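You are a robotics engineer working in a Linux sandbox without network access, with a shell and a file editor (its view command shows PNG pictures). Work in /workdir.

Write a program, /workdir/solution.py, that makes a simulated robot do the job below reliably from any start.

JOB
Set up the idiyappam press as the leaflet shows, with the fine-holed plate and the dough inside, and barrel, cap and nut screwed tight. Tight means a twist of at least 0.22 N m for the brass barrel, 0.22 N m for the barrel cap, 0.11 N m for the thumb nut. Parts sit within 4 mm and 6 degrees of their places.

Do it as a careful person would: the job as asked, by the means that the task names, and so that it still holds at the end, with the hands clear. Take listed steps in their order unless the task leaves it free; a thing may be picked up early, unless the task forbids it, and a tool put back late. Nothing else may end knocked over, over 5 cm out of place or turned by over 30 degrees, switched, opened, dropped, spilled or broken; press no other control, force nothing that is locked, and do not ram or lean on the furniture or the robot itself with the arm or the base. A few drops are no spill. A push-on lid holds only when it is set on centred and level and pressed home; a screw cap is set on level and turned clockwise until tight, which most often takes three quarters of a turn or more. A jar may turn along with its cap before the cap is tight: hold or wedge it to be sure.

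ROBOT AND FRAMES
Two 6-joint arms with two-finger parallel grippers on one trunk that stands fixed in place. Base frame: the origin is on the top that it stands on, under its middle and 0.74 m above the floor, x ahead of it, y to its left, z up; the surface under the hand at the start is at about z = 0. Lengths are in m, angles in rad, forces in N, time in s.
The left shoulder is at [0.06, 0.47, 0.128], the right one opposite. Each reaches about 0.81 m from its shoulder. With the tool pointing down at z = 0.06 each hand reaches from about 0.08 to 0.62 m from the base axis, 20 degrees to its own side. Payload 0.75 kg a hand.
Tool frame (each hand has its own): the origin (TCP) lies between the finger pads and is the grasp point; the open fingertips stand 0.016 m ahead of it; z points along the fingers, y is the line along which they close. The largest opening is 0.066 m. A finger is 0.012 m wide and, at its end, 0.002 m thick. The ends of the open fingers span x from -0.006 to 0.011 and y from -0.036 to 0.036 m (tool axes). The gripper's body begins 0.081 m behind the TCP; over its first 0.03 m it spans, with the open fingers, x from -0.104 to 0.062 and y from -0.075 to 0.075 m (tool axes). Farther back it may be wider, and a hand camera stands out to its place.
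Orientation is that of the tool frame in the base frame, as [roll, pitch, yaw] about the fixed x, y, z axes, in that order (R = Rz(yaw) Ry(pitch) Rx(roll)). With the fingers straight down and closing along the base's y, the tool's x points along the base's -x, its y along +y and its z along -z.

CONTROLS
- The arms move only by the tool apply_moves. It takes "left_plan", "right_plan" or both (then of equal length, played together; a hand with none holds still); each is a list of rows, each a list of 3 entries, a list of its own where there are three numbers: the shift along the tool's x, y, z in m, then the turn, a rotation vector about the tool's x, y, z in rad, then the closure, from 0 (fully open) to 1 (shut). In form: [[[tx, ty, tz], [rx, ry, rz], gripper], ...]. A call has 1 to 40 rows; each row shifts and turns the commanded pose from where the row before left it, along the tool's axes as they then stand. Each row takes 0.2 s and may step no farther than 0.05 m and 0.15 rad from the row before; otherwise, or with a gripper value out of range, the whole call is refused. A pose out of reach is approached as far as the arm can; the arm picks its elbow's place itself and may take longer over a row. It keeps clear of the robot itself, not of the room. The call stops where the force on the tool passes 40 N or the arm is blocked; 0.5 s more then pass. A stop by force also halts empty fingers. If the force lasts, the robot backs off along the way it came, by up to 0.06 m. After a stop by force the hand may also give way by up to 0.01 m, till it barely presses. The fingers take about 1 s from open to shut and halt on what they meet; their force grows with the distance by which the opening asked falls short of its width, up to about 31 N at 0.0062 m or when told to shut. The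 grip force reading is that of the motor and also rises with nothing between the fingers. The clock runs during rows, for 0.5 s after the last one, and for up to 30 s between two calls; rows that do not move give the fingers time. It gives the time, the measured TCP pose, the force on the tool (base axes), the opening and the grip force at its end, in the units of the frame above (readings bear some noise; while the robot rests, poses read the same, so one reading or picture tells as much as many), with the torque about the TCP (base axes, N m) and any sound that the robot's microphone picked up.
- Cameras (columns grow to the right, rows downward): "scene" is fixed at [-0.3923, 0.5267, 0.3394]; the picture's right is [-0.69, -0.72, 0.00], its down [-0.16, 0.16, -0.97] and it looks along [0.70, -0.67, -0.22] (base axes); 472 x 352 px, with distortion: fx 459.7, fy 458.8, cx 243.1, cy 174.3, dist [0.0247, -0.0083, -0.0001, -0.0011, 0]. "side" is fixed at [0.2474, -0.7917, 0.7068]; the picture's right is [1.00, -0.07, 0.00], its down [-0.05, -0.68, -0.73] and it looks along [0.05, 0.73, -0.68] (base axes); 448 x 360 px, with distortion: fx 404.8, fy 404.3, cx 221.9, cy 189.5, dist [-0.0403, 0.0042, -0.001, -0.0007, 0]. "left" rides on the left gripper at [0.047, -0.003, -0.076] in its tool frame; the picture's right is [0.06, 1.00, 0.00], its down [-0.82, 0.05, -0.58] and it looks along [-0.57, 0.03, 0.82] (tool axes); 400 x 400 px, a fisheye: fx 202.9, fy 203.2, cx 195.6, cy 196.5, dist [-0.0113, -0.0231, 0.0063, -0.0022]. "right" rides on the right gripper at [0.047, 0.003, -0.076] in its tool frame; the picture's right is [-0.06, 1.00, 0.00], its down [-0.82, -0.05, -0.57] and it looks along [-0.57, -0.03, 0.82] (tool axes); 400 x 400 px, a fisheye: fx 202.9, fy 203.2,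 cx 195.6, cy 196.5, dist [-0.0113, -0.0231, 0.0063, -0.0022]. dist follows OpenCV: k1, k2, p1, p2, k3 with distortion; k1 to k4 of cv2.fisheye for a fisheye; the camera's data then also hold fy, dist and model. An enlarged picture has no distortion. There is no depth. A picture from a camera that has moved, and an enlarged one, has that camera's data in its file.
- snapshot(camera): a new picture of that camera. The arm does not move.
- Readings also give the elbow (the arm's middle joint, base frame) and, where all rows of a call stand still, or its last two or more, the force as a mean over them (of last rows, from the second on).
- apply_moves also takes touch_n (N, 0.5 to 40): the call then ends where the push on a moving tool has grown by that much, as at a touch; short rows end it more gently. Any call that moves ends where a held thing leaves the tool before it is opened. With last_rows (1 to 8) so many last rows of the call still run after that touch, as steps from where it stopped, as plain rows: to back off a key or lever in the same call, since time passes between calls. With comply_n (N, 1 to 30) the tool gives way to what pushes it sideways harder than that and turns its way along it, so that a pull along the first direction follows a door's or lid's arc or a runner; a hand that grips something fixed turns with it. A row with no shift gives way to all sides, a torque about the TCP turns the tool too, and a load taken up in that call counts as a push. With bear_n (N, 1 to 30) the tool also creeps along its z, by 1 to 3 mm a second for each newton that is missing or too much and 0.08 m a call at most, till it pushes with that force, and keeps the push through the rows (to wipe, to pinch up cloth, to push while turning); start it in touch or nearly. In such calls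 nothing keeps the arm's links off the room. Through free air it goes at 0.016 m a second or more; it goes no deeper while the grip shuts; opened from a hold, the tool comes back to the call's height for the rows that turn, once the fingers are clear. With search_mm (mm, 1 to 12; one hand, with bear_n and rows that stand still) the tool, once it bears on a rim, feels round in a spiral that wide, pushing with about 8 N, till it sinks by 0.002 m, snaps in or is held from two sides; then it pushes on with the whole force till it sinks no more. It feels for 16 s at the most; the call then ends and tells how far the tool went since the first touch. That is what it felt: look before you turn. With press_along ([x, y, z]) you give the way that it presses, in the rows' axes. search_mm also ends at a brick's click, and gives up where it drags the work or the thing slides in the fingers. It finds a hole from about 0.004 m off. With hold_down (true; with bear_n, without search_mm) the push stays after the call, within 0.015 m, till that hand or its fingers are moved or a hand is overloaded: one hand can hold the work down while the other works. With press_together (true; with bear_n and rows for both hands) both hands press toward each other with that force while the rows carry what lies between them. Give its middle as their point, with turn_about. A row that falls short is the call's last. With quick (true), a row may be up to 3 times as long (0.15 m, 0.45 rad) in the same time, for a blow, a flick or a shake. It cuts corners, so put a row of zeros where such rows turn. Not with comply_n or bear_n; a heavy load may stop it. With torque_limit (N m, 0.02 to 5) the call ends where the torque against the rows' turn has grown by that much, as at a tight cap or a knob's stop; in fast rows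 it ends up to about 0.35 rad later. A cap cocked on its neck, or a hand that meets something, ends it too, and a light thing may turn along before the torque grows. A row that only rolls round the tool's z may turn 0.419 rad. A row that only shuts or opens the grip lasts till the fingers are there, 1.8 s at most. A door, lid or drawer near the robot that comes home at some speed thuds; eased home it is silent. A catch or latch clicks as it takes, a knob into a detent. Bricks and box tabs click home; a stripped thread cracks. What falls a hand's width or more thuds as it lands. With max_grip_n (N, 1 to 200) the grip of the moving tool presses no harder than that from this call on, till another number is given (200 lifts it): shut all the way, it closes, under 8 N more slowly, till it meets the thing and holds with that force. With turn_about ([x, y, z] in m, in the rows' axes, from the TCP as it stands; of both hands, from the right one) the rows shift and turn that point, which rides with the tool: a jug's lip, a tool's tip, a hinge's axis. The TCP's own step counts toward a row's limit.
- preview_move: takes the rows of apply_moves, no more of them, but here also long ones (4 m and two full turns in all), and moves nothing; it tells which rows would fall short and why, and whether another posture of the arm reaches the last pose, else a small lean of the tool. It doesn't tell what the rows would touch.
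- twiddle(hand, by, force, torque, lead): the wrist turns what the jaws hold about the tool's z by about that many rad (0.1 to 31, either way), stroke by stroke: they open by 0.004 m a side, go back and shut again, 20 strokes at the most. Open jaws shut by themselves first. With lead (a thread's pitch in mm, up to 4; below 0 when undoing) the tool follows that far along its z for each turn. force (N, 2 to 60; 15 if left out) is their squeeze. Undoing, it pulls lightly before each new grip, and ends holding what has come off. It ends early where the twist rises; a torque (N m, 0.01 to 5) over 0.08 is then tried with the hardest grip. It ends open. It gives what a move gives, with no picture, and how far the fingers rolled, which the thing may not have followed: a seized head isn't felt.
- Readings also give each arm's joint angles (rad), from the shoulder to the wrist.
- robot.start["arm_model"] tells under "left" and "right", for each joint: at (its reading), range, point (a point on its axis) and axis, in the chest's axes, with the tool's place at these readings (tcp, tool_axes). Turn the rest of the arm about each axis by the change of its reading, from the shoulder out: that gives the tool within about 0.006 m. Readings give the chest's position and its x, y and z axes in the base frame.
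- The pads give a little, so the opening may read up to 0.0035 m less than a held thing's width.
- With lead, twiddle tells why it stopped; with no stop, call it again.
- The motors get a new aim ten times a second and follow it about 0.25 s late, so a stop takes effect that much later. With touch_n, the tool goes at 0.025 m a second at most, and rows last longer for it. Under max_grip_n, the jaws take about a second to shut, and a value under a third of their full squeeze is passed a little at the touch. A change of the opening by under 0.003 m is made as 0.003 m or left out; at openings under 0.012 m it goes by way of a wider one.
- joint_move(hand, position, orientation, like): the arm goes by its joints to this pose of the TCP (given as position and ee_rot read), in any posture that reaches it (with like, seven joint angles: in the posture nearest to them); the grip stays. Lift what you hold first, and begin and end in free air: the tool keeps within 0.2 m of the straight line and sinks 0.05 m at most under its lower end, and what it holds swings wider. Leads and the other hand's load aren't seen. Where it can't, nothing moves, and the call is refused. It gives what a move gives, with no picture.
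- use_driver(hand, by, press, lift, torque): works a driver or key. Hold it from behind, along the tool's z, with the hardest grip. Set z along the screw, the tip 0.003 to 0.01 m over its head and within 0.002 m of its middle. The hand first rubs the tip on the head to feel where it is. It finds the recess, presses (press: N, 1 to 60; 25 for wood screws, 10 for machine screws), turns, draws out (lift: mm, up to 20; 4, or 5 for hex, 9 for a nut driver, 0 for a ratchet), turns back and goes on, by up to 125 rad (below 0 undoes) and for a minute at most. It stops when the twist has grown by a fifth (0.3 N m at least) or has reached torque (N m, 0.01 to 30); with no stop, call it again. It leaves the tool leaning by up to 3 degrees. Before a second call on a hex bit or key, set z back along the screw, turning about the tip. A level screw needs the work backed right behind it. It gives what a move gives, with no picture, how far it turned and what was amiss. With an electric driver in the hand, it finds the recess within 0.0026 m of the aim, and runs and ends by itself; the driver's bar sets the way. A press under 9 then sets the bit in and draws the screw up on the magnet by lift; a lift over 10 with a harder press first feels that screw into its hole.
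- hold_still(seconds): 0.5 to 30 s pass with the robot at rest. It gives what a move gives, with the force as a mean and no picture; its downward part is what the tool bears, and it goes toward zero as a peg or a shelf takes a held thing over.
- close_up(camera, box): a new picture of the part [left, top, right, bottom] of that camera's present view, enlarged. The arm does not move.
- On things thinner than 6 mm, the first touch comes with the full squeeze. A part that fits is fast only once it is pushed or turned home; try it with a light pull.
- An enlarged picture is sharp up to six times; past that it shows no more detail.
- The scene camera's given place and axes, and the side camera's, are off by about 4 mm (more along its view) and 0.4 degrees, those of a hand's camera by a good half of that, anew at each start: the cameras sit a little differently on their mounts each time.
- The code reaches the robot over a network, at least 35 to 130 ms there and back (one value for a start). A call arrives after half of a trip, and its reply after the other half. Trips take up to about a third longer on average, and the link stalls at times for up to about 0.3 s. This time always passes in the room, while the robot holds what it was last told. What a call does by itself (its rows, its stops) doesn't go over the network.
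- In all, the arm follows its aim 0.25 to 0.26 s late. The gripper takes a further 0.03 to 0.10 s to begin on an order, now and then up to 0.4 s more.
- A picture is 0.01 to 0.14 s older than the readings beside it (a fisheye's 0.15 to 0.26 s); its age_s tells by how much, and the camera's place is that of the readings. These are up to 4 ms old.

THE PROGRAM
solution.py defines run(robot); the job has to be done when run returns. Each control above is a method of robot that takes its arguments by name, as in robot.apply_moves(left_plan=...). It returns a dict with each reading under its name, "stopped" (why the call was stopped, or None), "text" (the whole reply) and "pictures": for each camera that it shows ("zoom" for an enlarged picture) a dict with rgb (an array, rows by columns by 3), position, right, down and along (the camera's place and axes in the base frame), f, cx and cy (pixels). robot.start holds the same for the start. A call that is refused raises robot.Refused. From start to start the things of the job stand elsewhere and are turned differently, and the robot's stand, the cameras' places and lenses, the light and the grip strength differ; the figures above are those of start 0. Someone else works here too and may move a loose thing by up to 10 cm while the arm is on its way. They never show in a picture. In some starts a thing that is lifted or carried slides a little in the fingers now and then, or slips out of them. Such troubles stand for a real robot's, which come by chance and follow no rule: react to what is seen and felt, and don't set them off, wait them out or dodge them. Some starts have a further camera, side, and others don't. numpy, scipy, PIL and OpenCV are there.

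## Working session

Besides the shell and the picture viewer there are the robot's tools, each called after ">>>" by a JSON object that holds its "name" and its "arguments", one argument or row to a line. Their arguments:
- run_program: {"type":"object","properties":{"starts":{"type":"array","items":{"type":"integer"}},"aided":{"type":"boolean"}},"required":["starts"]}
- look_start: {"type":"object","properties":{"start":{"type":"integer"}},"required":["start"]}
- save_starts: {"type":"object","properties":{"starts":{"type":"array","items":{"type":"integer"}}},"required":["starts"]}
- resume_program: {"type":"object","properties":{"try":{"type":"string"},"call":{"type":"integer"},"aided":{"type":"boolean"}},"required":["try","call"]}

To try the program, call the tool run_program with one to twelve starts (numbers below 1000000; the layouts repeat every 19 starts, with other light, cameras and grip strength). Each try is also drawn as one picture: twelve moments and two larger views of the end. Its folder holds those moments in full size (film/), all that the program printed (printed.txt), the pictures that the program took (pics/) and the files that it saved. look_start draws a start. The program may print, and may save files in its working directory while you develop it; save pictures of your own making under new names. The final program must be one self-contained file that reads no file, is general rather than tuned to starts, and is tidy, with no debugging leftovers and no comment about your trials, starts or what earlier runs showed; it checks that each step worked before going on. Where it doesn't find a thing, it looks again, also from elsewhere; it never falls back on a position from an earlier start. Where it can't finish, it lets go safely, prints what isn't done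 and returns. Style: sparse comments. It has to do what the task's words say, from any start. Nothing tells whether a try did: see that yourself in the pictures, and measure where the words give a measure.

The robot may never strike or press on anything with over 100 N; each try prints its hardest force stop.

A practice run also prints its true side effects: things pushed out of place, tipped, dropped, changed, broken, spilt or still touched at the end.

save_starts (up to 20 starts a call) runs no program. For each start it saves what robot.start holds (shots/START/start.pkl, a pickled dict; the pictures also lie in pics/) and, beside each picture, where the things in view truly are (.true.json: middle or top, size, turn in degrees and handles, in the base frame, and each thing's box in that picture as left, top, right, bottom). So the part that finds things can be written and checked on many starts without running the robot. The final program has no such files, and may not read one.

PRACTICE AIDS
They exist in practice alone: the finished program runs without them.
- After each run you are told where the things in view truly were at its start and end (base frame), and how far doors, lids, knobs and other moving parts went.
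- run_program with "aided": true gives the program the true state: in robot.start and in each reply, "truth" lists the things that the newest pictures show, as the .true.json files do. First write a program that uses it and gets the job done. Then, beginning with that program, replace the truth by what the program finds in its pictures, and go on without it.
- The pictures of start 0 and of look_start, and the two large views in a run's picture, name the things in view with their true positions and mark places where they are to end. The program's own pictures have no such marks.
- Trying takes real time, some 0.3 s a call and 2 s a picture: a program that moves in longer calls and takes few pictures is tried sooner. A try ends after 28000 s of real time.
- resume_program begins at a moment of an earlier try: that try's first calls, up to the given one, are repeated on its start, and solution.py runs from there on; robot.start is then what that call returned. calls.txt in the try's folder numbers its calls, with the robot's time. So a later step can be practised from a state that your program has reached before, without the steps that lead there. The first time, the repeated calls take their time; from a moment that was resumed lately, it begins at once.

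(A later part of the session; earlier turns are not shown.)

```bash
cd /workdir && cat src/a_math.py src/b_shapes.py src/c_things.py
```

```text
"""Sets up the idiyappam press: plate, barrel, dough, plunger, cap, handle and nut, in the leaflet's order.

Things are found and measured by fitting their shapes to the hand cameras' pictures. Poses are 4 x 4 matrices in
the base frame, in metres; shapes are written in millimetres.
"""
import contextlib
import functools
import itertools

import cv2
import numpy as np
from scipy.optimize import least_squares
from scipy.spatial import KDTree
from scipy.spatial.transform import Rotation

MM = 0.001
DEG = np.pi / 180
UP = np.array([0.0, 0.0, 1.0])
norm, inverse = np.linalg.norm, np.linalg.inv


class Trouble(Exception):
    """A step did not work out."""


# ---------------------------------------------------------------- geometry

def rot_x(a):
    c, s = np.cos(a), np.sin(a)
    return np.array([[1, 0, 0], [0, c, -s], [0, s, c]])


def rot_y(a):
    c, s = np.cos(a), np.sin(a)
    return np.array([[c, 0, s], [0, 1, 0], [-s, 0, c]])


def rot_z(a):
    c, s = np.cos(a), np.sin(a)
    return np.array([[c, -s, 0], [s, c, 0], [0, 0, 1]])


def rot_exp(w):
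    return cv2.Rodrigues(np.array(w, float))[0]


def rot_log(R):
    return Rotation.from_matrix(R).as_rotvec()


def pose(p=(0, 0, 0), R=None):
    T = np.eye(4)
    T[:3, 3] = p
    if R is not None:
        T[:3, :3] = R
    return T


def spin(a):
    return pose(R=rot_z(a))


def apply(T, P):
    return np.asarray(P) @ T[:3, :3].T + T[:3, 3]


def nudge(T, x):
    """Shifts T by x[:3] and turns it about its own origin by x[3:], both in the outer frame's axes."""
    return pose(T[:3, 3] + x[:3], rot_exp(x[3:]) @ T[:3, :3])


def gap(A, B):
    """The nudge that takes B to A."""
    return np.r_[A[:3, 3] - B[:3, 3], rot_log(A[:3, :3] @ B[:3, :3].T)]


def shifted(T, d):
    return pose(T[:3, 3] + d, T[:3, :3])


def backed(T, distance):
    return shifted(T, -distance * T[:3, 2])


def unit(v):
    return v / (norm(v, axis=-1, keepdims=True) + 1e-12)


def wrap(a, period=2 * np.pi):
    return (a + period / 2) % period - period / 2


def swing(a, b):
    """The least rotation that takes direction a to direction b."""
    w = np.cross(a, b)
    if norm(w) < 1e-9:
        return np.eye(3) if a @ b > 0 else rot_exp(np.pi * unit(np.cross(a, [0.3, 0.5, 0.8])))
    return rot_exp(unit(w) * np.arctan2(norm(w), a @ b))


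def heading(v):
    return np.arctan2(v[1], v[0])


def lean(T):
    return np.arccos(np.clip(T[2, 2], -1, 1))


def apart(A, B):
    return norm(A[:2, 3] - B[:2, 3])


def around(n):
    return np.arange(n) * 2 * np.pi / n


def line(A, B, step):
    """Poses on the straight way from A to B, without A."""
    d = gap(B, A)
    n = int(max(norm(d[:3]) / step, norm(d[3:]) / 0.12)) + 1
    return [nudge(A, d * k / n) for k in range(1, n + 1)]


# ---------------------------------------------------------------- shapes

def segment(a, b, normal, step):
    n = max(2, int(norm(b - a) / step))
    t = (np.arange(n)[:, None] + 0.5) / n
    return a + t * (b - a), np.tile(unit(b - a), (n, 1)), np.tile(normal, (n, 1)), np.ones(n)


def circle(radius, step):
    a = around(max(8, int(2 * np.pi * radius / step)))
    return np.c_[np.cos(a), np.sin(a), 0 * a]


class Lathe:
    """A body of revolution: a closed, anticlockwise outline of (r, z); a third entry weights a faint edge."""

    def __init__(self, outline):
        self.P = np.array([p[:2] for p in outline], float) * MM
        self.weight = np.array([p[2] if len(p) > 2 else 1.0 for p in outline]) * (self.P[:, 0] > 0)
        self.D = np.roll(self.P, -1, 0) - self.P
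        self.N = unit(self.D[:, ::-1] * [1, -1])

    def surface(self, step):
        rings = [p + t * d for p, d in zip(self.P, self.D) for t in np.arange(0, 1, step / norm(d))]
        return np.concatenate([r * circle(r, step) + z * UP for r, z in rings if r > 0])

    def edges(self, eye, step):
        out = []
        corner = unit(self.N + np.roll(self.N, 1, 0))
        for (r, z), (nr, nz), w in zip(self.P, corner, self.weight):
            if w > 0:
                e = circle(r, step)
                out.append((r * e + z * UP, np.cross(UP, e), nr * e + nz * UP, np.full(len(e), w)))
        for (r, z), (dr, dz), (nr, nz) in zip(self.P, self.D, self.N):
            k = (r * nr - nz * (eye[2] - z)) / (nr * np.hypot(eye[0], eye[1]) + 1e-12)
            if nr > 0.2 and abs(k) < 1 and abs(dz) > 2 * MM:
                for a in heading(eye) + np.arccos(k) * np.array([-1, 1]):
                    e = np.array([np.cos(a), np.sin(a), 0])
                    out.append(segment(r * e + z * UP, (r + dr) * e + (z + dz) * UP, nr * e + nz * UP, step))
        return out

    def hit(self, O, V):
        """How far along each ray O + t V it first meets the surface."""
        first = np.full(len(O), np.inf)
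        a0, b0, c0 = (V[:, :2] ** 2).sum(1), (O[:, :2] * V[:, :2]).sum(1), (O[:, :2] ** 2).sum(1)
        for (r, z), (dr, dz) in zip(self.P, self.D):
            if abs(dz) < 1e-7:
                t = (z - O[:, 2]) / (V[:, 2] + 1e-15)
                rr = c0 + t * (2 * b0 + t * a0)
                ok = (t > 0) & (rr >= min(r, r + dr) ** 2) & (rr <= max(r, r + dr) ** 2)
                first = np.where(ok, np.minimum(first, t), first)
            elif r > 0 or dr > 0:
                u, v = r + dr / dz * (O[:, 2] - z), dr / dz * V[:, 2]
                a, b, c = a0 - v * v + 1e-15, b0 - u * v, c0 - u * u
                disc = b * b - a * c
                for t in (-b + np.sqrt(np.maximum(disc, 0)) * np.array([[-1], [1]])) / a:
                    s = (O[:, 2] + t * V[:, 2] - z) / dz
                    first = np.where((disc > 0) & (t > 0) & (s >= 0) & (s <= 1), np.minimum(first, t), first)
        return first


class Block:
    """A box between two corners, with an optional square hole along z."""

    def __init__(self, low, high, hole=0.0):
        self.low, self.high, self.hole = np.array(low) * MM, np.array(high) * MM, hole * MM

    def surface(self, step):
        ticks = [np.linspace(a, b, int((b - a) / step) + 2) for a, b in zip(self.low, self.high)]
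        return np.stack(np.meshgrid(*ticks), -1).reshape(-1, 3)

    def edges(self, eye, step):
        out = []
        boxes = [(self.low, self.high, 1, step)]
        if self.hole:
            h = self.hole / 2
            boxes.append((np.array([-h, -h, self.low[2]]), np.array([h, h, self.high[2]]), -1, step / 2))
        for low, high, side, ds in boxes:
            for axis in range(3):
                for signs in itertools.product((-1, 1), repeat=2):
                    n = np.insert(np.array(signs, float), axis, 0)
                    a, b = np.where(n > 0, high, low), np.where(n < 0, low, high)
                    out.append(segment(a, b, unit(n * [side, side, 1]), ds))
        return out

    def hit(self, O, V):
        V = np.where(np.abs(V) < 1e-9, 1e-9, V)
        a, b = (self.low - O) / V, (self.high - O) / V
        enter, leave = np.maximum(np.minimum(a, b).max(1), 0), np.maximum(a, b).min(1)
        ok = leave > enter
        if self.hole:
            ends = [np.abs((O + t[:, None] * V)[:, :2]).max(1) < self.hole / 2 for t in (enter, leave)]
            ok &= ~(ends[0] & ends[1])
        return np.where(ok, enter, np.inf)


class Wire:
    """Bare edges from corner to corner."""

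    def __init__(self, corners):
        self.corners = np.array(corners) * MM

    def surface(self, step):
        return self.corners

    def edges(self, eye, step):
        return [segment(a, b, UP, step) for a, b in zip(self.corners, self.corners[1:])]

    def hit(self, O, V):
        return np.full(len(O), np.inf)


def rod(a, b, radius):
    a, b = np.array(a, float), np.array(b, float)
    length = norm(b - a)
    return Lathe([(0, 0), (radius, 0, 0), (radius, length, 0), (0, length)]), pose(a * MM, swing(UP, unit(b - a)))


class Shape:
    """Solids, each alone or paired with its pose in the shape's frame."""

    def __init__(self, *solids, grain=9):
        self.solids = [s if isinstance(s, tuple) else (s, np.eye(4)) for s in solids]
        self.pieces = [apply(T, solid.surface(grain * MM)) for solid, T in self.solids]
        self.points = np.concatenate(self.pieces)
        self.middle = (self.points.min(0) + self.points.max(0)) / 2
        self.radius = norm(self.points - self.middle, axis=1).max() + 2 * MM
        self.tree = KDTree(self.points)

    def edges(self, eye, step):
        """Points, tangents, outward normals and weights of the creases and outlines."""
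        parts = []
        for solid, T in self.solids:
            R = T[:3, :3].T
            parts += [(apply(T, p), t @ R, n @ R, w) for p, t, n, w in solid.edges(apply(inverse(T), eye), step)]
        return [np.concatenate(column) for column in zip(*parts)]

    def hit(self, T, O, V):
        """The first hit along each ray, with the shape standing at T."""
        O, V = np.broadcast_to(apply(inverse(T), O), V.shape), V @ T[:3, :3]
        first = np.full(len(V), np.inf)
        near = norm(np.cross(self.middle - O, unit(V)), axis=1) < self.radius
        if near.any():
            first[near] = np.min([solid.hit(apply(inverse(S), O[near]), V[near] @ inverse(S)[:3, :3].T)
                                  for solid, S in self.solids], axis=0)
        return first


# ---------------------------------------------------------------- things

RING = Lathe([(62, 1), (80, 1), (80, 9, 0.5), (78, 11, 0.5), (62, 11)])
HEAD = Lathe([(19, 51), (36, 51), (36, 60), (27.5, 60, 0.2), (27.5, 71, 0.6), (26.5, 72, 0.6), (24.6, 72), (24.6, 68),
              (19, 68)])
LEGS = [rod(rot_z(a) @ upper, rot_z(a) @ lower, 4.9) for a in around(3) + np.pi / 2
        for upper, lower in (((37, 0, 53), (61, 0, 43.5)), ((68, 0, 32), (71, 0, 12)))]
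PLATE = Lathe([(0, 0), (22, 0), (23, 1), (23, 7), (22, 8), (0, 8)])
BARREL = Lathe([(29, 0), (31.5, 0), (31.5, 19), (29.5, 21), (24.5, 21, 0.5), (24.5, 79), (23.5, 80, 0.6),
                (22, 80, 0.6), (21, 79), (21, 16.6), (29, 16.6)])
DOUGH = Lathe([(0, 0), (16.1, 0), (19.35, 3), (19.35, 42), (16.1, 45), (0, 45)])
DISC = Lathe([(0, 0), (19.4, 0), (20.35, 0.9), (20.35, 8.65), (6, 11.8), (0, 11.8)])
STEM = [Lathe([(0, 11.8), (6, 11.8, 0), (6, 78), (0, 78)]), Block((-3.48, -3.48, 78), (3.48, 3.48, 91.9)),
        Lathe([(0, 91.9), (2.97, 91.9, 0), (2.97, 103.5, 0.5), (2, 105), (0, 105)])]
CAP = Lathe([(26, 0), (28.5, 0), (28.5, 15.5), (27, 17), (12, 17, 0.5), (12, 23), (11, 24), (6.6, 24), (6.6, 14),
             (26, 14)])
HANDLE = Block((-69.7, -11.9, 0.2), (69.7, 11.9, 15.8), hole=8.3)
NUT = Lathe([(0, 0), (14.05, 0), (14.05, 12), (11, 16.1, 0.3), (0, 19)])
BOARD = Block((-117.5, -30, 0), (117.5, 30, 12))
SAUCER = Lathe([(0, 0), (30, 0, 0), (48, 9.5, 0.5), (47.5, 11), (30, 4.5, 0.3), (0, 4.5)])
SHEET = Block((-210, 0, 0), (210, 2, 326)), pose((0, -0.0965, 0), rot_x(-35.7 * DEG))
OPENING, FINGER_REACH = 0.066, 0.016
FINGER_END = np.array([(-2 * MM, 0, FINGER_REACH), (9 * MM, 0, FINGER_REACH)])
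SAUCER_FLOOR, PEG_TOP, PEGS = 4.5 * MM, 22 * MM, (0, -0.08, 0.08)


class Thing:
    """A thing on the table; patch is the part of it that has its colour, period its symmetry about its axis."""

    def __init__(self, name, colour, patch, others=(), period=0.0, grain=9):
        self.name, self.colour, self.period = name, colour, period
        self.patch, self.shape = Shape(*patch, grain=grain), Shape(*patch, *others, grain=grain)
        self.rests = [np.eye(4)]
        self.T = None

    def add_rests(self, *tilts):
        for tilt in tilts:
            T = pose(R=rot_y(tilt * DEG))
            middle = apply(T, self.shape.middle)
            self.rests.append(shifted(T, -np.r_[middle[:2], apply(T, self.shape.points)[:, 2].min()]))

    def centre(self, T=None):
        return apply(self.T if T is None else T, self.shape.middle)


class Part(Thing):
    """A thing that is handled; it ends `seat` above the table.

    It is gripped across `width` at `height` on its axis, with the fingertips down to `tips`, and put on with
    the hand leaning by `slant` degrees at the most; the hand is clear of it `away` farther back.
    A thread is given as the height at which it starts, its pitch and the twist that makes it tight.
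    """

    def __init__(self, name, colour, patch, others=(), *, seat, width, height, tips, slant=0, away=60, squeeze=200,
                 give=5, rim=0, thread=(0, 0, 0), period=0.0, tilts=()):
        super().__init__(name, colour, patch, others, period)
        self.seat, self.width, self.height, self.tips = seat * MM, width * MM, height * MM, tips * MM
        self.slant, self.away, self.squeeze, self.give, self.rim = slant * DEG, away * MM, squeeze, give * MM, rim * MM
        self.rise, self.pitch, self.torque = thread[0] * MM, thread[1] * MM, thread[2]
        self.opening = min(OPENING, self.width + 22 * MM)
        self.length = self.shape.points[:, 2].max()
        self.host = None
        self.add_rests(*tilts)

    def grip(self, turn, tilt):
        """The tool's pose in the part's frame."""
        height, depth = self.height, FINGER_REACH - (self.height - self.tips)
        if abs(tilt) > 40 * DEG:
            height, depth = min(height, 0.56 * self.length), min(depth + 2 * MM, 11 * MM)
        beside = 3 * MM if tilt or (self.slant and not self.torque) else 0
        return spin(turn) @ pose(height * UP, rot_y(np.pi + tilt)) @ pose((-beside, 0, -depth))

    def drop(self, G):
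        """How far above its seat the part is let go: on its thread, or so that the fingers stay off a rim."""
        tips = apply(G, FINGER_END)[:, 2].min()
        return max(self.rim + 1.5 * MM - tips - self.seat, self.rise)

    def fills(self, width):
        return -self.give < width - self.width < 2.5 * MM


class Kit:
    """Everything on the table. The parts are listed in the order in which they go on, each lined up on its host."""

    def __init__(self):
        self.stand = Part("stand", "brass", [HEAD, *LEGS], [RING], seat=0, width=55, height=67.5, tips=62.5,
                          period=2 * np.pi / 3)
        self.plate = Part("fine-holed plate", "brass", [PLATE], seat=68, width=46, height=6, tips=3.5, slant=15,
                          rim=72)
        self.barrel = Part("barrel", "brass", [BARREL], seat=60, width=49, height=65, tips=55, slant=75,
                           thread=(8, 3.2, 0.22), tilts=(96.9, 180))
        self.dough = Part("dough", "white", [DOUGH], seat=76, width=38.7, height=36, tips=30, slant=30, squeeze=3,
                          give=12, rim=140, tilts=(90,))
        self.plunger = Part("plunger", "brass", [DISC], STEM, seat=121, width=12, height=66, tips=58, slant=30,
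                            period=np.pi / 2, tilts=(100.5,))
        self.cap = Part("cap", "brass", [CAP], seat=128, width=57, height=11.5, tips=7, away=96,
                        thread=(8, 3.2, 0.22), tilts=(90, 180))
        self.handle = Part("handle", "wood", [HANDLE], seat=199, width=24, height=9, tips=4, away=35, period=np.pi)
        self.nut = Part("nut", "brass", [NUT], seat=215, width=28.4, height=8, tips=4, slant=30, away=22,
                        thread=(5.5, 1, 0.11), tilts=(90, 180))
        self.parts = [self.plate, self.barrel, self.dough, self.plunger, self.cap, self.handle, self.nut]
        for part, host in zip(self.parts, [self.stand] * 2 + [self.barrel] * 3 + [self.plunger, self.handle]):
            part.host = host
        self.leaflet = Thing("leaflet", "pale", [SHEET], grain=16)
        self.rest = Thing("plate rest", "warm", [BOARD], period=np.pi)
        self.saucer = Thing("saucer", "steel", [SAUCER])
        self.dish = Thing("dough on its saucer", "white", [rod((0, 0, 48), (0, 0, 49), 17)],
                          [SAUCER, (DOUGH, pose(SAUCER_FLOOR * UP))])
        self.spares = [Thing("spare plate", "brass", [PLATE]) for _ in range(2)]
        self.things = [self.stand, *self.parts, self.leaflet, self.rest, self.saucer, *self.spares]

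    def press(self, parts):
        """The stand with these parts on it, as one thing."""
        brass = [(solid, pose(part.seat * UP) @ T) for part in (self.stand, *parts) if part.colour == "brass"
                 for solid, T in part.patch.solids]
        return Thing("press", "brass", brass, [RING], self.stand.period)
```

```bash
cd /workdir && cat src/d_view.py src/e_arm.py src/f_room.py
```

```text
# ---------------------------------------------------------------- pictures

# Convex pieces of the finger on the +y side, y counted from its pad.
FINGER = [np.array(piece) * MM for piece in (
    [(8.5, 0, 16), (-1.3, 0, 16), (8.5, 2, 16), (-1.3, 2, 16), (19.5, 6, -37), (19.5, 25, -37), (-27, 7, -55)],
    [(22, 7, -40), (26, 7, -50), (26, 32, -50), (24, 32, -60), (24, 7, -60), (20, 32, -37), (-27, 7, -55),
     (-13, 6, -71), (10, 32, -71)])]
FINGERTIP = np.array([(-10.6, 2.46, -10), (-1.29, -0.15, 15.62), (8.52, -0.06, 15.87), (8.37, 1.53, 16.29),
                      (13.7, 12.9, -10)])
FINE = (3, 2, 1.4, 1, 0.8)
WIDE = (12, 8, 5, *FINE)


class View:
    """A hand camera's picture, with the arm's joint angles and opening at that time."""

    def __init__(self, picture, arm):
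        self.rgb, self.arm, self.q, self.width = picture["rgb"], arm, arm.q, arm.width
        self.size = np.array(self.rgb.shape[1::-1])
        self.focal = np.array([picture["f"], picture.get("fy", picture["f"])])
        self.middle = np.array([picture["cx"], picture["cy"]])
        self.fisheye = np.array(picture["dist"]) if picture.get("model") == "fisheye" else None
        lab = cv2.cvtColor(self.rgb.astype(np.float32) / 255, cv2.COLOR_RGB2Lab)
        self.lab = cv2.GaussianBlur(lab, (0, 0), 0.7)
        self.gx, self.gy = cv2.Scharr(self.lab, -1, 1, 0) / 32, cv2.Scharr(self.lab, -1, 0, 1) / 32
        self.place()
        hue, saturation, value = cv2.split(cv2.cvtColor(self.rgb.astype(np.float32) / 255, cv2.COLOR_RGB2HSV))
        warm = (saturation > 0.45) & (value > 0.1) & (hue > 5) & (hue < 65)
        light = self.lab[..., 0]
        table = np.percentile(light[self.free], 40) if self.free.any() else 0
        nearby = cv2.medianBlur(light.astype(np.uint8), min(int(self.focal[0] / 4) * 2 + 1, 255))
        self.colours = {"brass": warm & (hue > 30), "wood": warm & (hue <= 30), "warm": warm,
                        "pale": (light > table + 14) & (saturation < 0.3),
                        "steel": (light > np.maximum(nearby + 4, table + 9)) & (saturation < 0.3),
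                        "white": (light > np.maximum(nearby + 17, table + 24)) & (saturation < 0.3)}

    def place(self):
        """Sets the camera's pose and the mask of usable pixels from the arm's present calibration."""
        self.tool = self.arm.tool_at(self.q)
        self.T = self.tool @ self.arm.mount
        self.eye = self.T[:3, 3]
        free = np.ones(self.rgb.shape[:2], np.uint8)
        for piece, side in itertools.product(FINGER, (-1, 1)):
            corners = (piece + [0, self.width / 2, 0]) * [1, side, 1]
            uv = self.project(apply(self.tool, corners))
            cv2.fillConvexPoly(free, cv2.convexHull(np.clip(uv, -3e4, 3e4).astype(np.int32)), 0)
        free = cv2.erode(free, np.ones((3, 3), np.uint8), iterations=int(2 + self.focal[0] / 100))
        self.free = free > 0
        if self.fisheye is not None:
            rows, columns = np.indices(free.shape)
            self.free &= (np.hypot(columns - self.middle[0], rows - self.middle[1]) < 205) & (rows < 340)

    def project(self, P):
        P = (P - self.eye) @ self.T[:3, :3]
        if self.fisheye is None:
            return P[:, :2] / np.maximum(P[:, 2:], MM) * self.focal + self.middle
        r = np.hypot(P[:, 0], P[:, 1]) + 1e-12
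        angle = np.minimum(np.arctan2(r, P[:, 2]), 1.5)
        bent = angle * np.polyval(np.r_[self.fisheye[::-1], 1], angle ** 2)
        return P[:, :2] * (bent / r)[:, None] * self.focal + self.middle

    def rays(self, uv):
        xy = (uv - self.middle) / self.focal
        if self.fisheye is not None:
            xy = cv2.fisheye.undistortPoints(xy[None], np.eye(3), self.fisheye)[0]
        return unit(np.c_[xy, np.ones(len(xy))]) @ self.T[:3, :3].T

    def at_height(self, uv, z):
        rays = self.rays(np.reshape(uv, (-1, 2)))
        return self.eye + rays * (z - self.eye[2]) / np.minimum(rays[:, 2:], -1e-3)

    def sample(self, mask, uv):
        inside = ((uv > 3) & (uv < self.size - 4)).all(1)
        u, v = np.where(inside[:, None], uv, 0).round().astype(int).T
        return inside & mask[v, u]

    def edges_near(self, P, tangents, reach):
        """For each point, the offsets and strengths of the picture's edges that run along its tangent."""
        uv = self.project(P)
        along = unit(self.project(P + tangents * 1e-4) - uv)
        across = along[:, ::-1] * [1, -1]
        d = np.arange(-reach, reach + 0.1, 0.5)
        gx = gy = 0
        for k in (-1.2, 0, 1.2):
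            where = (uv[:, None] + d[:, None] * across[:, None] + k * along[:, None]).astype(np.float32)
            gx = gx + cv2.remap(self.gx, where, None, cv2.INTER_CUBIC) / 3
            gy = gy + cv2.remap(self.gy, where, None, cv2.INTER_CUBIC) / 3
        slope, stray = (norm(gx * e[:, 0, None, None] + gy * e[:, 1, None, None], axis=2) for e in (across, along))
        a, b, c = slope[:, :-2], slope[:, 1:-1], slope[:, 2:]
        peak = np.where((b > a) & (b >= c) & (b > 2 * stray[:, 1:-1]), b, 0)
        offset = d[1:-1] + 0.25 * (a - c) / np.minimum(a - 2 * b + c, -1e-6)
        best = np.argsort(-peak, 1)[:, :4]
        peak = np.take_along_axis(peak, best, 1)
        return uv, across, np.take_along_axis(offset, best, 1), peak ** 2 / (peak ** 2 + 4)

    def visible_edges(self, shape, T, hiders):
        step = 5 * norm(apply(T, shape.middle) - self.eye) / self.focal[0]
        X, tangents, normals, weights = shape.edges(apply(inverse(T), self.eye), step)
        P = apply(T, X + 0.15 * MM * normals)
        seen = self.sample(self.free, self.project(P))
        for other, S in [(shape, T), *hiders]:
            seen[seen] = other.hit(S, P[seen], self.eye - P[seen]) > 1
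        return X[seen], tangents[seen], weights[seen]


class Fit:
    """Moves a shape till its edges lie on those in the views.

    spread is how far it may stray from the guess, in shifts and turns along the given axes.
    """

    def __init__(self, views, shape, guess, spread, hiders=(), blurs=FINE, axes=np.eye(3)):
        self.T, self.quality = guess, 0.0
        root = np.kron(np.eye(2), axes) / spread
        for blur in blurs:
            found = [edges for edges in (self.edges(view, shape, hiders, blur) for view in views) if edges]
            if not found:
                self.quality = 0.0
                return
            J, weights, offsets, strengths = (np.concatenate(column) for column in zip(*found))
            step, back = np.zeros(6), gap(guess, self.T)
            prior = root @ root.T * max(weights.sum() / 10, 1)  # the edge points' errors go together
            for _ in range(8):
                vote = strengths * np.exp(-0.5 * ((offsets - (J @ step)[:, None]) / blur) ** 2)
                total = vote.sum(1)
                trust = weights * total / (total + 0.15)
                weighted = J * trust[:, None] / blur ** 2
                self.information = J.T @ weighted
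                wanted = (vote * offsets).sum(1) / (total + 1e-9)
                step = np.linalg.solve(self.information + prior, weighted.T @ wanted + prior @ back)
            self.T, self.quality = nudge(self.T, step), trust.sum() / weights.sum()

    def edges(self, view, shape, hiders, blur):
        """How the shape's visible edge points move across the picture with its pose, and the edges near them."""
        X, tangents, weights = view.visible_edges(shape, self.T, hiders)
        if len(X) < 6:
            return None
        P = apply(self.T, X)
        uv, across, offsets, strengths = view.edges_near(P, tangents @ self.T[:3, :3].T, int(2.5 * blur + 2))
        G = np.stack([((view.project(P + e * 1e-5) - uv) * across).sum(1) / 1e-5 for e in np.eye(3)], 1)
        return np.c_[G, np.cross(P - self.T[:3, 3], G)], weights, offsets, strengths


def best_fit(views, shape, guess, spread, hiders=(), axes=np.eye(3), good=0.7):
    """Fits from the guess and from poses round it, till one fit is good."""
    steps = np.kron(np.eye(2), axes) * spread
    loosest = [steps[:, i] for i in np.argsort(-norm(steps, axis=0) * ([1] * 3 + [shape.radius] * 2 + [0]))[:3]]
    tries = [(0, FINE), (0, WIDE[2:]), (0, WIDE)] + [(k * d, WIDE[1:]) for d in loosest for k in (-0.6, 0.6)]
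    best = None
    for step, blurs in tries:
        fit = Fit(views, shape, nudge(guess, step + np.zeros(6)), spread, hiders, blurs, axes)
        if best is None or fit.quality > best.quality:
            best = fit
        if best.quality > good:
            break
    return best


# ---------------------------------------------------------------- arms

UPPER_ARM, FOREARM, HAND, ELBOW_BEND = 0.3059, 0.300, 0.1997, 0.196
JOINT_LOW = np.array([-1.3, -1.75, 0.45, -2.98, 0.15, -2.98])
JOINT_HIGH = np.array([1.322, 1.17, 3.0, 2.98, 2.16, 2.98])
SLACK = np.array([0.025, 0.05, 0.2, 0.12, 0.12, 0.12])
DOWN = rot_y(np.pi)


def camera_pose(picture):
    axes = np.array([picture["right"], picture["down"], picture["along"]]).T
    return pose(picture["position"], Rotation.from_matrix(axes).as_matrix())


class Arm:
    """One arm. Joint angles are as read; tool poses are true ones, by way of the calibration."""

    def __init__(self, robot, side):
        self.robot, self.side, self.sign = robot, side, 1 if side == "right" else -1
        self.shoulder = np.array([0.06, -0.47 * self.sign, 0.128])
        self.offsets = np.zeros(6)
        self.aim = None
        self.lead, self.trim = np.zeros(6), np.zeros(6)
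        self.closure, self.load, self.in_hand, self.taken_from = 0.0, None, None, None
        self.read(robot.start)
        self.lens = robot.start["pictures"][side]
        self.mount, self.seen_mount = inverse(self.tool) @ camera_pose(self.lens), None

    def chain(self, q):
        """Elbow, wrist and tool pose at the joint angles q."""
        base = rot_z(self.sign * q[0])
        fore = base @ rot_y(q[1] + q[2])
        elbow = self.shoulder + UPPER_ARM * (base @ rot_y(q[1] + ELBOW_BEND))[:, 2]
        wrist = elbow + FOREARM * fore[:, 2]
        R = fore @ rot_z(self.sign * q[3]) @ rot_y(q[4]) @ rot_z(self.sign * q[5])
        return elbow, wrist, pose(wrist + HAND * R[:, 2], R)

    def angles(self, T):
        w = T[:3, 3] - HAND * T[:3, 2] - self.shoulder
        c = np.clip((w @ w - UPPER_ARM ** 2 - FOREARM ** 2) / (2 * UPPER_ARM * FOREARM), -1, 1)
        bend = np.arccos(c)
        rise = np.arctan2(np.hypot(w[0], w[1]), w[2]) - np.arctan2(FOREARM * np.sin(bend), UPPER_ARM + FOREARM * c)
        M = (rot_z(heading(w)) @ rot_y(rise + bend)).T @ T[:3, :3]
        return np.array([self.sign * heading(w), rise - ELBOW_BEND, bend + ELBOW_BEND,
                         self.sign * heading(M[:, 2]), lean(M), self.sign * np.arctan2(M[2, 1], -M[2, 0])])

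    def tool_at(self, q):
        return self.chain(q + self.offsets)[2]

    def reach(self, T, slack=1.0):
        """The joint angles for the tool pose T, or None."""
        q = self.angles(T) - self.offsets
        return q if ((q > JOINT_LOW + slack * SLACK) & (q < JOINT_HIGH - slack * SLACK)).all() else None

    def read(self, reply):
        self.reply = reply
        R = Rotation.from_euler("xyz", reply[self.side + "_ee_rot"]).as_matrix()
        self.q = self.angles(pose(reply[self.side + "_position"], R))
        self.tool = self.tool_at(self.q)
        self.width = reply[self.side + "_gripper_width"]
        if self.load:
            self.load.T = self.tool @ self.in_hand

    def holding(self, T):
        """The tool pose that has the load at T."""
        return T @ inverse(self.in_hand)

    def pull(self, q):
        """How far the command has to lie beyond q to make up for sag and friction."""
        fore = FOREARM * np.sin(q[1] + q[2])
        span = fore + UPPER_ARM * np.sin(q[1] + ELBOW_BEND)
        sag = np.array([0, -38 * span, -27 * fore, 0, 0, 0])
        friction = np.array([2.5, 3 + 22 * abs(span), 5.2, 2.5, 2.8, 2])
        return (sag + friction * self.lead) * 1e-3 + self.trim

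    def take_aim(self):
        """Puts the commanded pose, unknown after a stop, where the arm stands."""
        self.lead = np.zeros(6)
        q = self.q + self.pull(self.q)
        aim = self.chain(q)[2]
        self.read(self.robot.joint_move(
            hand=self.side, position=aim[:3, 3].tolist(), like=np.insert(q, 2, 0).tolist(),
            orientation=Rotation.from_matrix(aim[:3, :3]).as_euler("xyz").tolist()))
        self.aim = aim

    def play(self, steps, **options):
        """Plays steps in the tool's frame; tells whether the call was stopped."""
        rows = [[S[:3, 3].tolist(), rot_log(S[:3, :3]).tolist(), self.closure] for S in steps]
        aim, self.aim = self.aim, None
        for i in range(0, len(rows), 40):
            self.read(self.robot.apply_moves(**{self.side + "_plan": rows[i:i + 40]}, **options))
            if self.reply["stopped"] or "out of reach" in self.reply["text"]:
                return True
        if aim is not None:
            self.aim = functools.reduce(np.matmul, steps, aim)
        return False

    def follow(self, path, rest=0, free=True):
        """Goes through the postures; in free air, what it misses the last one by is learnt."""
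        if self.aim is None:
            self.take_aim()
        aims, last = [self.aim], self.q
        for q in path:
            self.lead = np.clip(self.lead + (q - last) / 0.002, -1, 1)
            last = q
            aims += line(aims[-1], self.chain(q + self.pull(q))[2], 0.048)
        stopped = self.play([inverse(A) @ B for A, B in zip(aims, aims[1:])] + [np.eye(4)] * rest)
        if stopped or np.abs(last - self.q)[:3].max() > 0.08:
            self.aim = None
            raise Trouble(f"the {self.side} arm was stopped on its way")
        if self.load and not self.load.fills(self.width):
            raise Trouble(f"the {self.load.name} has slipped out of the fingers")
        if free:
            self.learn(last, 0.3)

    def learn(self, q, share):
        self.trim += share * np.clip(q - self.q, -0.02, 0.02)

    def relax(self):
        """Eases the command, so that the arm neither pushes nor creeps."""
        self.lead = np.zeros(6)
        self.follow([self.q], free=False)

    def roll(self, angle, step, pitch=0.0, push=0.0, **options):
        """Turns the tool clockwise about its own axis, along a thread; tells whether it was stopped."""
        n = int(abs(angle) / step) + 1
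        turns = [pose(pitch * angle / (2 * np.pi * n) * UP, rot_z(angle / n))] * n
        return self.play([pose(push * UP)] + turns, **options)

    def trace(self, poses, **options):
        path = [self.reach(T, 0) for T in poses]
        if any(q is None for q in path) or np.abs(np.diff([self.q] + path, axis=0)).max() > 0.6:
            raise Trouble(f"the {self.side} arm cannot go straight to its place")
        self.follow(path, **options)

    def slide(self, T, step=0.015, **options):
        self.trace(line(self.tool, T, step), **options)

    def settle(self, T, within, tries=6):
        """Moves to T and corrects till the tool is that near to it, sideways."""
        for _ in range(tries):
            self.slide(T)
            miss = gap(T, self.tool)
            if norm(miss[:3] * [1, 1, 0.5]) < within:
                break

    def drag(self, shift):
        """Slides what is gripped over the table, bearing a part of its weight; gives how far it went."""
        start = self.tool
        aim = shifted(start, 0.006 * UP)
        for _ in range(int(norm(shift) / 0.008) + 6):
            self.trace([aim], free=False)
            left = (shift - gap(self.tool, start)[:3]) * [1, 1, 0]
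            if norm(left) < 0.003:
                break
            aim = shifted(aim, left * min(0.8, 0.008 / norm(left)))
        self.relax()
        return gap(self.tool, start)[:3] * [1, 1, 0]

    def open_to(self, width, rest=0):
        self.closure = float(np.clip(1 - width / OPENING, 0, 1))
        self.play([np.eye(4)] * (1 + rest))

    def shut(self, force):
        self.closure = 1.0
        self.play([np.eye(4)] * 3, max_grip_n=force)

    def snapshot(self):
        return View(self.robot.snapshot(camera=self.side)["pictures"][self.side], self)

    def close_up(self, points, border):
        """An enlarged picture of the points and a border round them."""
        whole = View(self.lens, self)
        uv = whole.project(points)
        border = border * whole.focal[0] / norm(points.mean(0) - whole.eye)
        low = np.clip(uv.min(0) - border, 0, whole.size - 30)
        high = np.clip(uv.max(0) + border, low + 30, whole.size)
        reply = self.robot.close_up(camera=self.side, box=[int(v) for v in (*low, *high)])
        return View(reply["pictures"]["zoom"], self)


# ---------------------------------------------------------------- keeping clear

FINGER_BOXES = np.array([[(-7, 0, 6), (12, 4, 15)], [(-15, 0, -12), (15, 10, 6)], [(-19, 1, -23), (18, 15, -12)],
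                         [(-25, 1, -35), (21, 19, -23)], [(-38, 4, -81), (29, 34, -35)]]) * MM
BODY_BOXES = np.array([[(-110, -80, -115), (66, 80, -77)], [(-125, -80, -165), (66, 80, -115)],
                       [(30, -25, -95), (72, 25, -60)]]) * MM
BODY_CORNERS = np.array([c for box in BODY_BOXES for c in itertools.product(*box.T)])
BODY_POINTS = Shape(*(Block(*box / MM) for box in BODY_BOXES), grain=30).points
POST = Shape(rod((0, 0, 0), (0, 0, 50), 52), rod((0, 0, 50), (0, 0, 110), 38), rod((0, 0, 100), (-190, 0, 600), 22),
             grain=18).points
PEDESTAL = Shape(rod((0, 0, 0), (0, 0, 15), 105), rod((0, 0, 15), (0, 0, 90), 68), grain=22).points
LINK_RADIUS = 0.045


def box_distance(P, boxes):
    if not len(P):
        return 1.0
    outside = np.maximum(np.maximum(boxes[:, 0] - P[:, None], P[:, None] - boxes[:, 1]), 0)
    return np.sqrt((outside ** 2).sum(2).min())


def link_distance(P, a, b):
    t = np.clip((P - a) @ (b - a) / ((b - a) @ (b - a)), 0, 1)
    return norm(P - a - t[:, None] * (b - a), axis=1).min() - LINK_RADIUS


def arm_points(arm):
    elbow, wrist, T = arm.chain(arm.q)
    joints = [arm.shoulder, elbow, wrist, backed(T, 0.16)[:3, 3]]
    links = [rod(a / MM, b / MM, LINK_RADIUS / MM) for a, b in zip(joints, joints[1:])]
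    fingers = [(c + [0, arm.width / 2, 0]) * [1, side, 1] for c in FINGER for side in (-1, 1)]
    return np.r_[Shape(*links, grain=35).points, apply(arm.tool, np.concatenate([BODY_POINTS, *fingers]))]


class Room:
    """What one arm has to keep clear of."""

    def __init__(self, arm, others, things, wall):
        self.arm, self.wall = arm, wall
        robot = [POST, *map(arm_points, others)] + [PEDESTAL + arm.shoulder * [1, side, 0] for side in (-1, 1)]
        self.points = np.concatenate(robot + [apply(thing.T, thing.shape.points) for thing in things])

    def hand_gap(self, T, width):
        P = (self.points - T[:3, 3]) @ T[:3, :3]
        P = P[(np.abs(P - [-0.025, 0, -0.07]) < [0.14, 0.125, 0.135]).all(1)]
        beside = np.c_[P[:, 0], np.abs(P[:, 1]) - width / 2, P[:, 2]]
        body = apply(T, BODY_CORNERS)
        lowest = apply(T, np.concatenate(FINGER) * [1, 0, 1])[:, 2].min() - abs(T[2, 1]) * (width / 2 + 3 * MM)
        return min(box_distance(P, BODY_BOXES), box_distance(beside, FINGER_BOXES), lowest + 2 * MM,
                   body[:, 2].min(), self.wall - body[:, 0].max(), 0.04)

    def load_gap(self, shape, T):
        P = (self.points - T[:3, 3]) @ T[:3, :3]
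        P = P[norm(P - shape.middle, axis=1) < shape.radius + 0.04]
        return min(shape.tree.query(P)[0].min(initial=1) - 2 * MM, 0.04)

    def gap(self, q, width, in_hand=None):
        """The least distance from the arm at q, and what it carries, to anything else."""
        elbow, wrist, _ = self.arm.chain(q)
        T = self.arm.tool_at(q)
        least = min(self.hand_gap(T, width), link_distance(self.points, elbow, wrist),
                    link_distance(self.points, wrist, backed(T, 0.16)[:3, 3]))
        if in_hand is not None:
            shape, S = self.arm.load.shape, T @ in_hand
            least = min(least, self.load_gap(shape, S), apply(S, shape.points)[:, 2].min())
        return least

    def raised(self, q, height):
        """A posture like q with the tool at least that high, drawn in toward the shoulder where it has to be."""
        T = self.arm.tool_at(q)
        inward = unit((self.arm.shoulder - T[:3, 3]) * [1, 1, 0])
        for pull_in in (0, 0.03, 0.07, 0.12):
            higher = self.arm.reach(shifted(T, max(height - T[2, 3], 0) * UP + pull_in * inward), 0.3)
            if higher is not None and np.abs(higher - q).max() < 1.2:
                return higher
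        return q

    def spaced(self, corners, step):
        path = []
        for a, b in zip(corners, corners[1:]):
            middle = self.arm.chain((a + b) / 2)[2]
            d = np.abs(gap(self.arm.chain(a)[2], middle)) + np.abs(gap(self.arm.chain(b)[2], middle))
            n = int(max(norm(d[:3]) / step, norm(d[3:]) / 0.11, np.abs(b - a).max() / 0.14)) + 1
            if np.abs(b - a).max() > 1e-6:
                path += [a + (b - a) * k / n for k in range(1, n + 1)]
        return path or [corners[-1]]

    def route(self, goal):
        """The clearest of some ways to the posture goal."""
        arm = self.arm
        start, measure = arm.q, lambda q: self.gap(q, arm.width, arm.in_hand)
        ends = min(measure(start), measure(goal))
        ways = [[start, self.raised(start, height), self.raised(goal, height), goal]
                for height in (0.15, 0.19, 0.23, 0.27, 0.31)]
        for a, b in [way[1:3] for way in ways[::2]]:
            drawn_in = [np.r_[q[0], -0.35, 1.75, 0, 1.74, q[5]] for q in (a, b)]
            ways += [[start, a, drawn_in[0], b, goal], [start, a, drawn_in[1], b, goal],
                     [start, a, *drawn_in, b, goal]]
        ways.insert(0 if apart(arm.tool, arm.tool_at(goal)) < 0.06 else 5, [start, goal])
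        best, best_gap = None, min(0.006, 0.5 * ends)
        for way in ways:
            path = self.spaced(way, 0.03 if arm.load else 0.04)
            least = 1.0
            for q in self.spaced(way, 0.015):
                near_end = min(np.abs(q - start).max(), np.abs(q - goal).max())
                least = min(least, measure(q) + max(0.02 - ends, 0) * max(1 - near_end / 0.12, 0))
                if least <= best_gap:
                    break
            else:
                best, best_gap = path, least
                if least > 0.018:
                    break
        if best is None:
            raise Trouble(f"there is no clear way for the {arm.side} arm")
        return best
```

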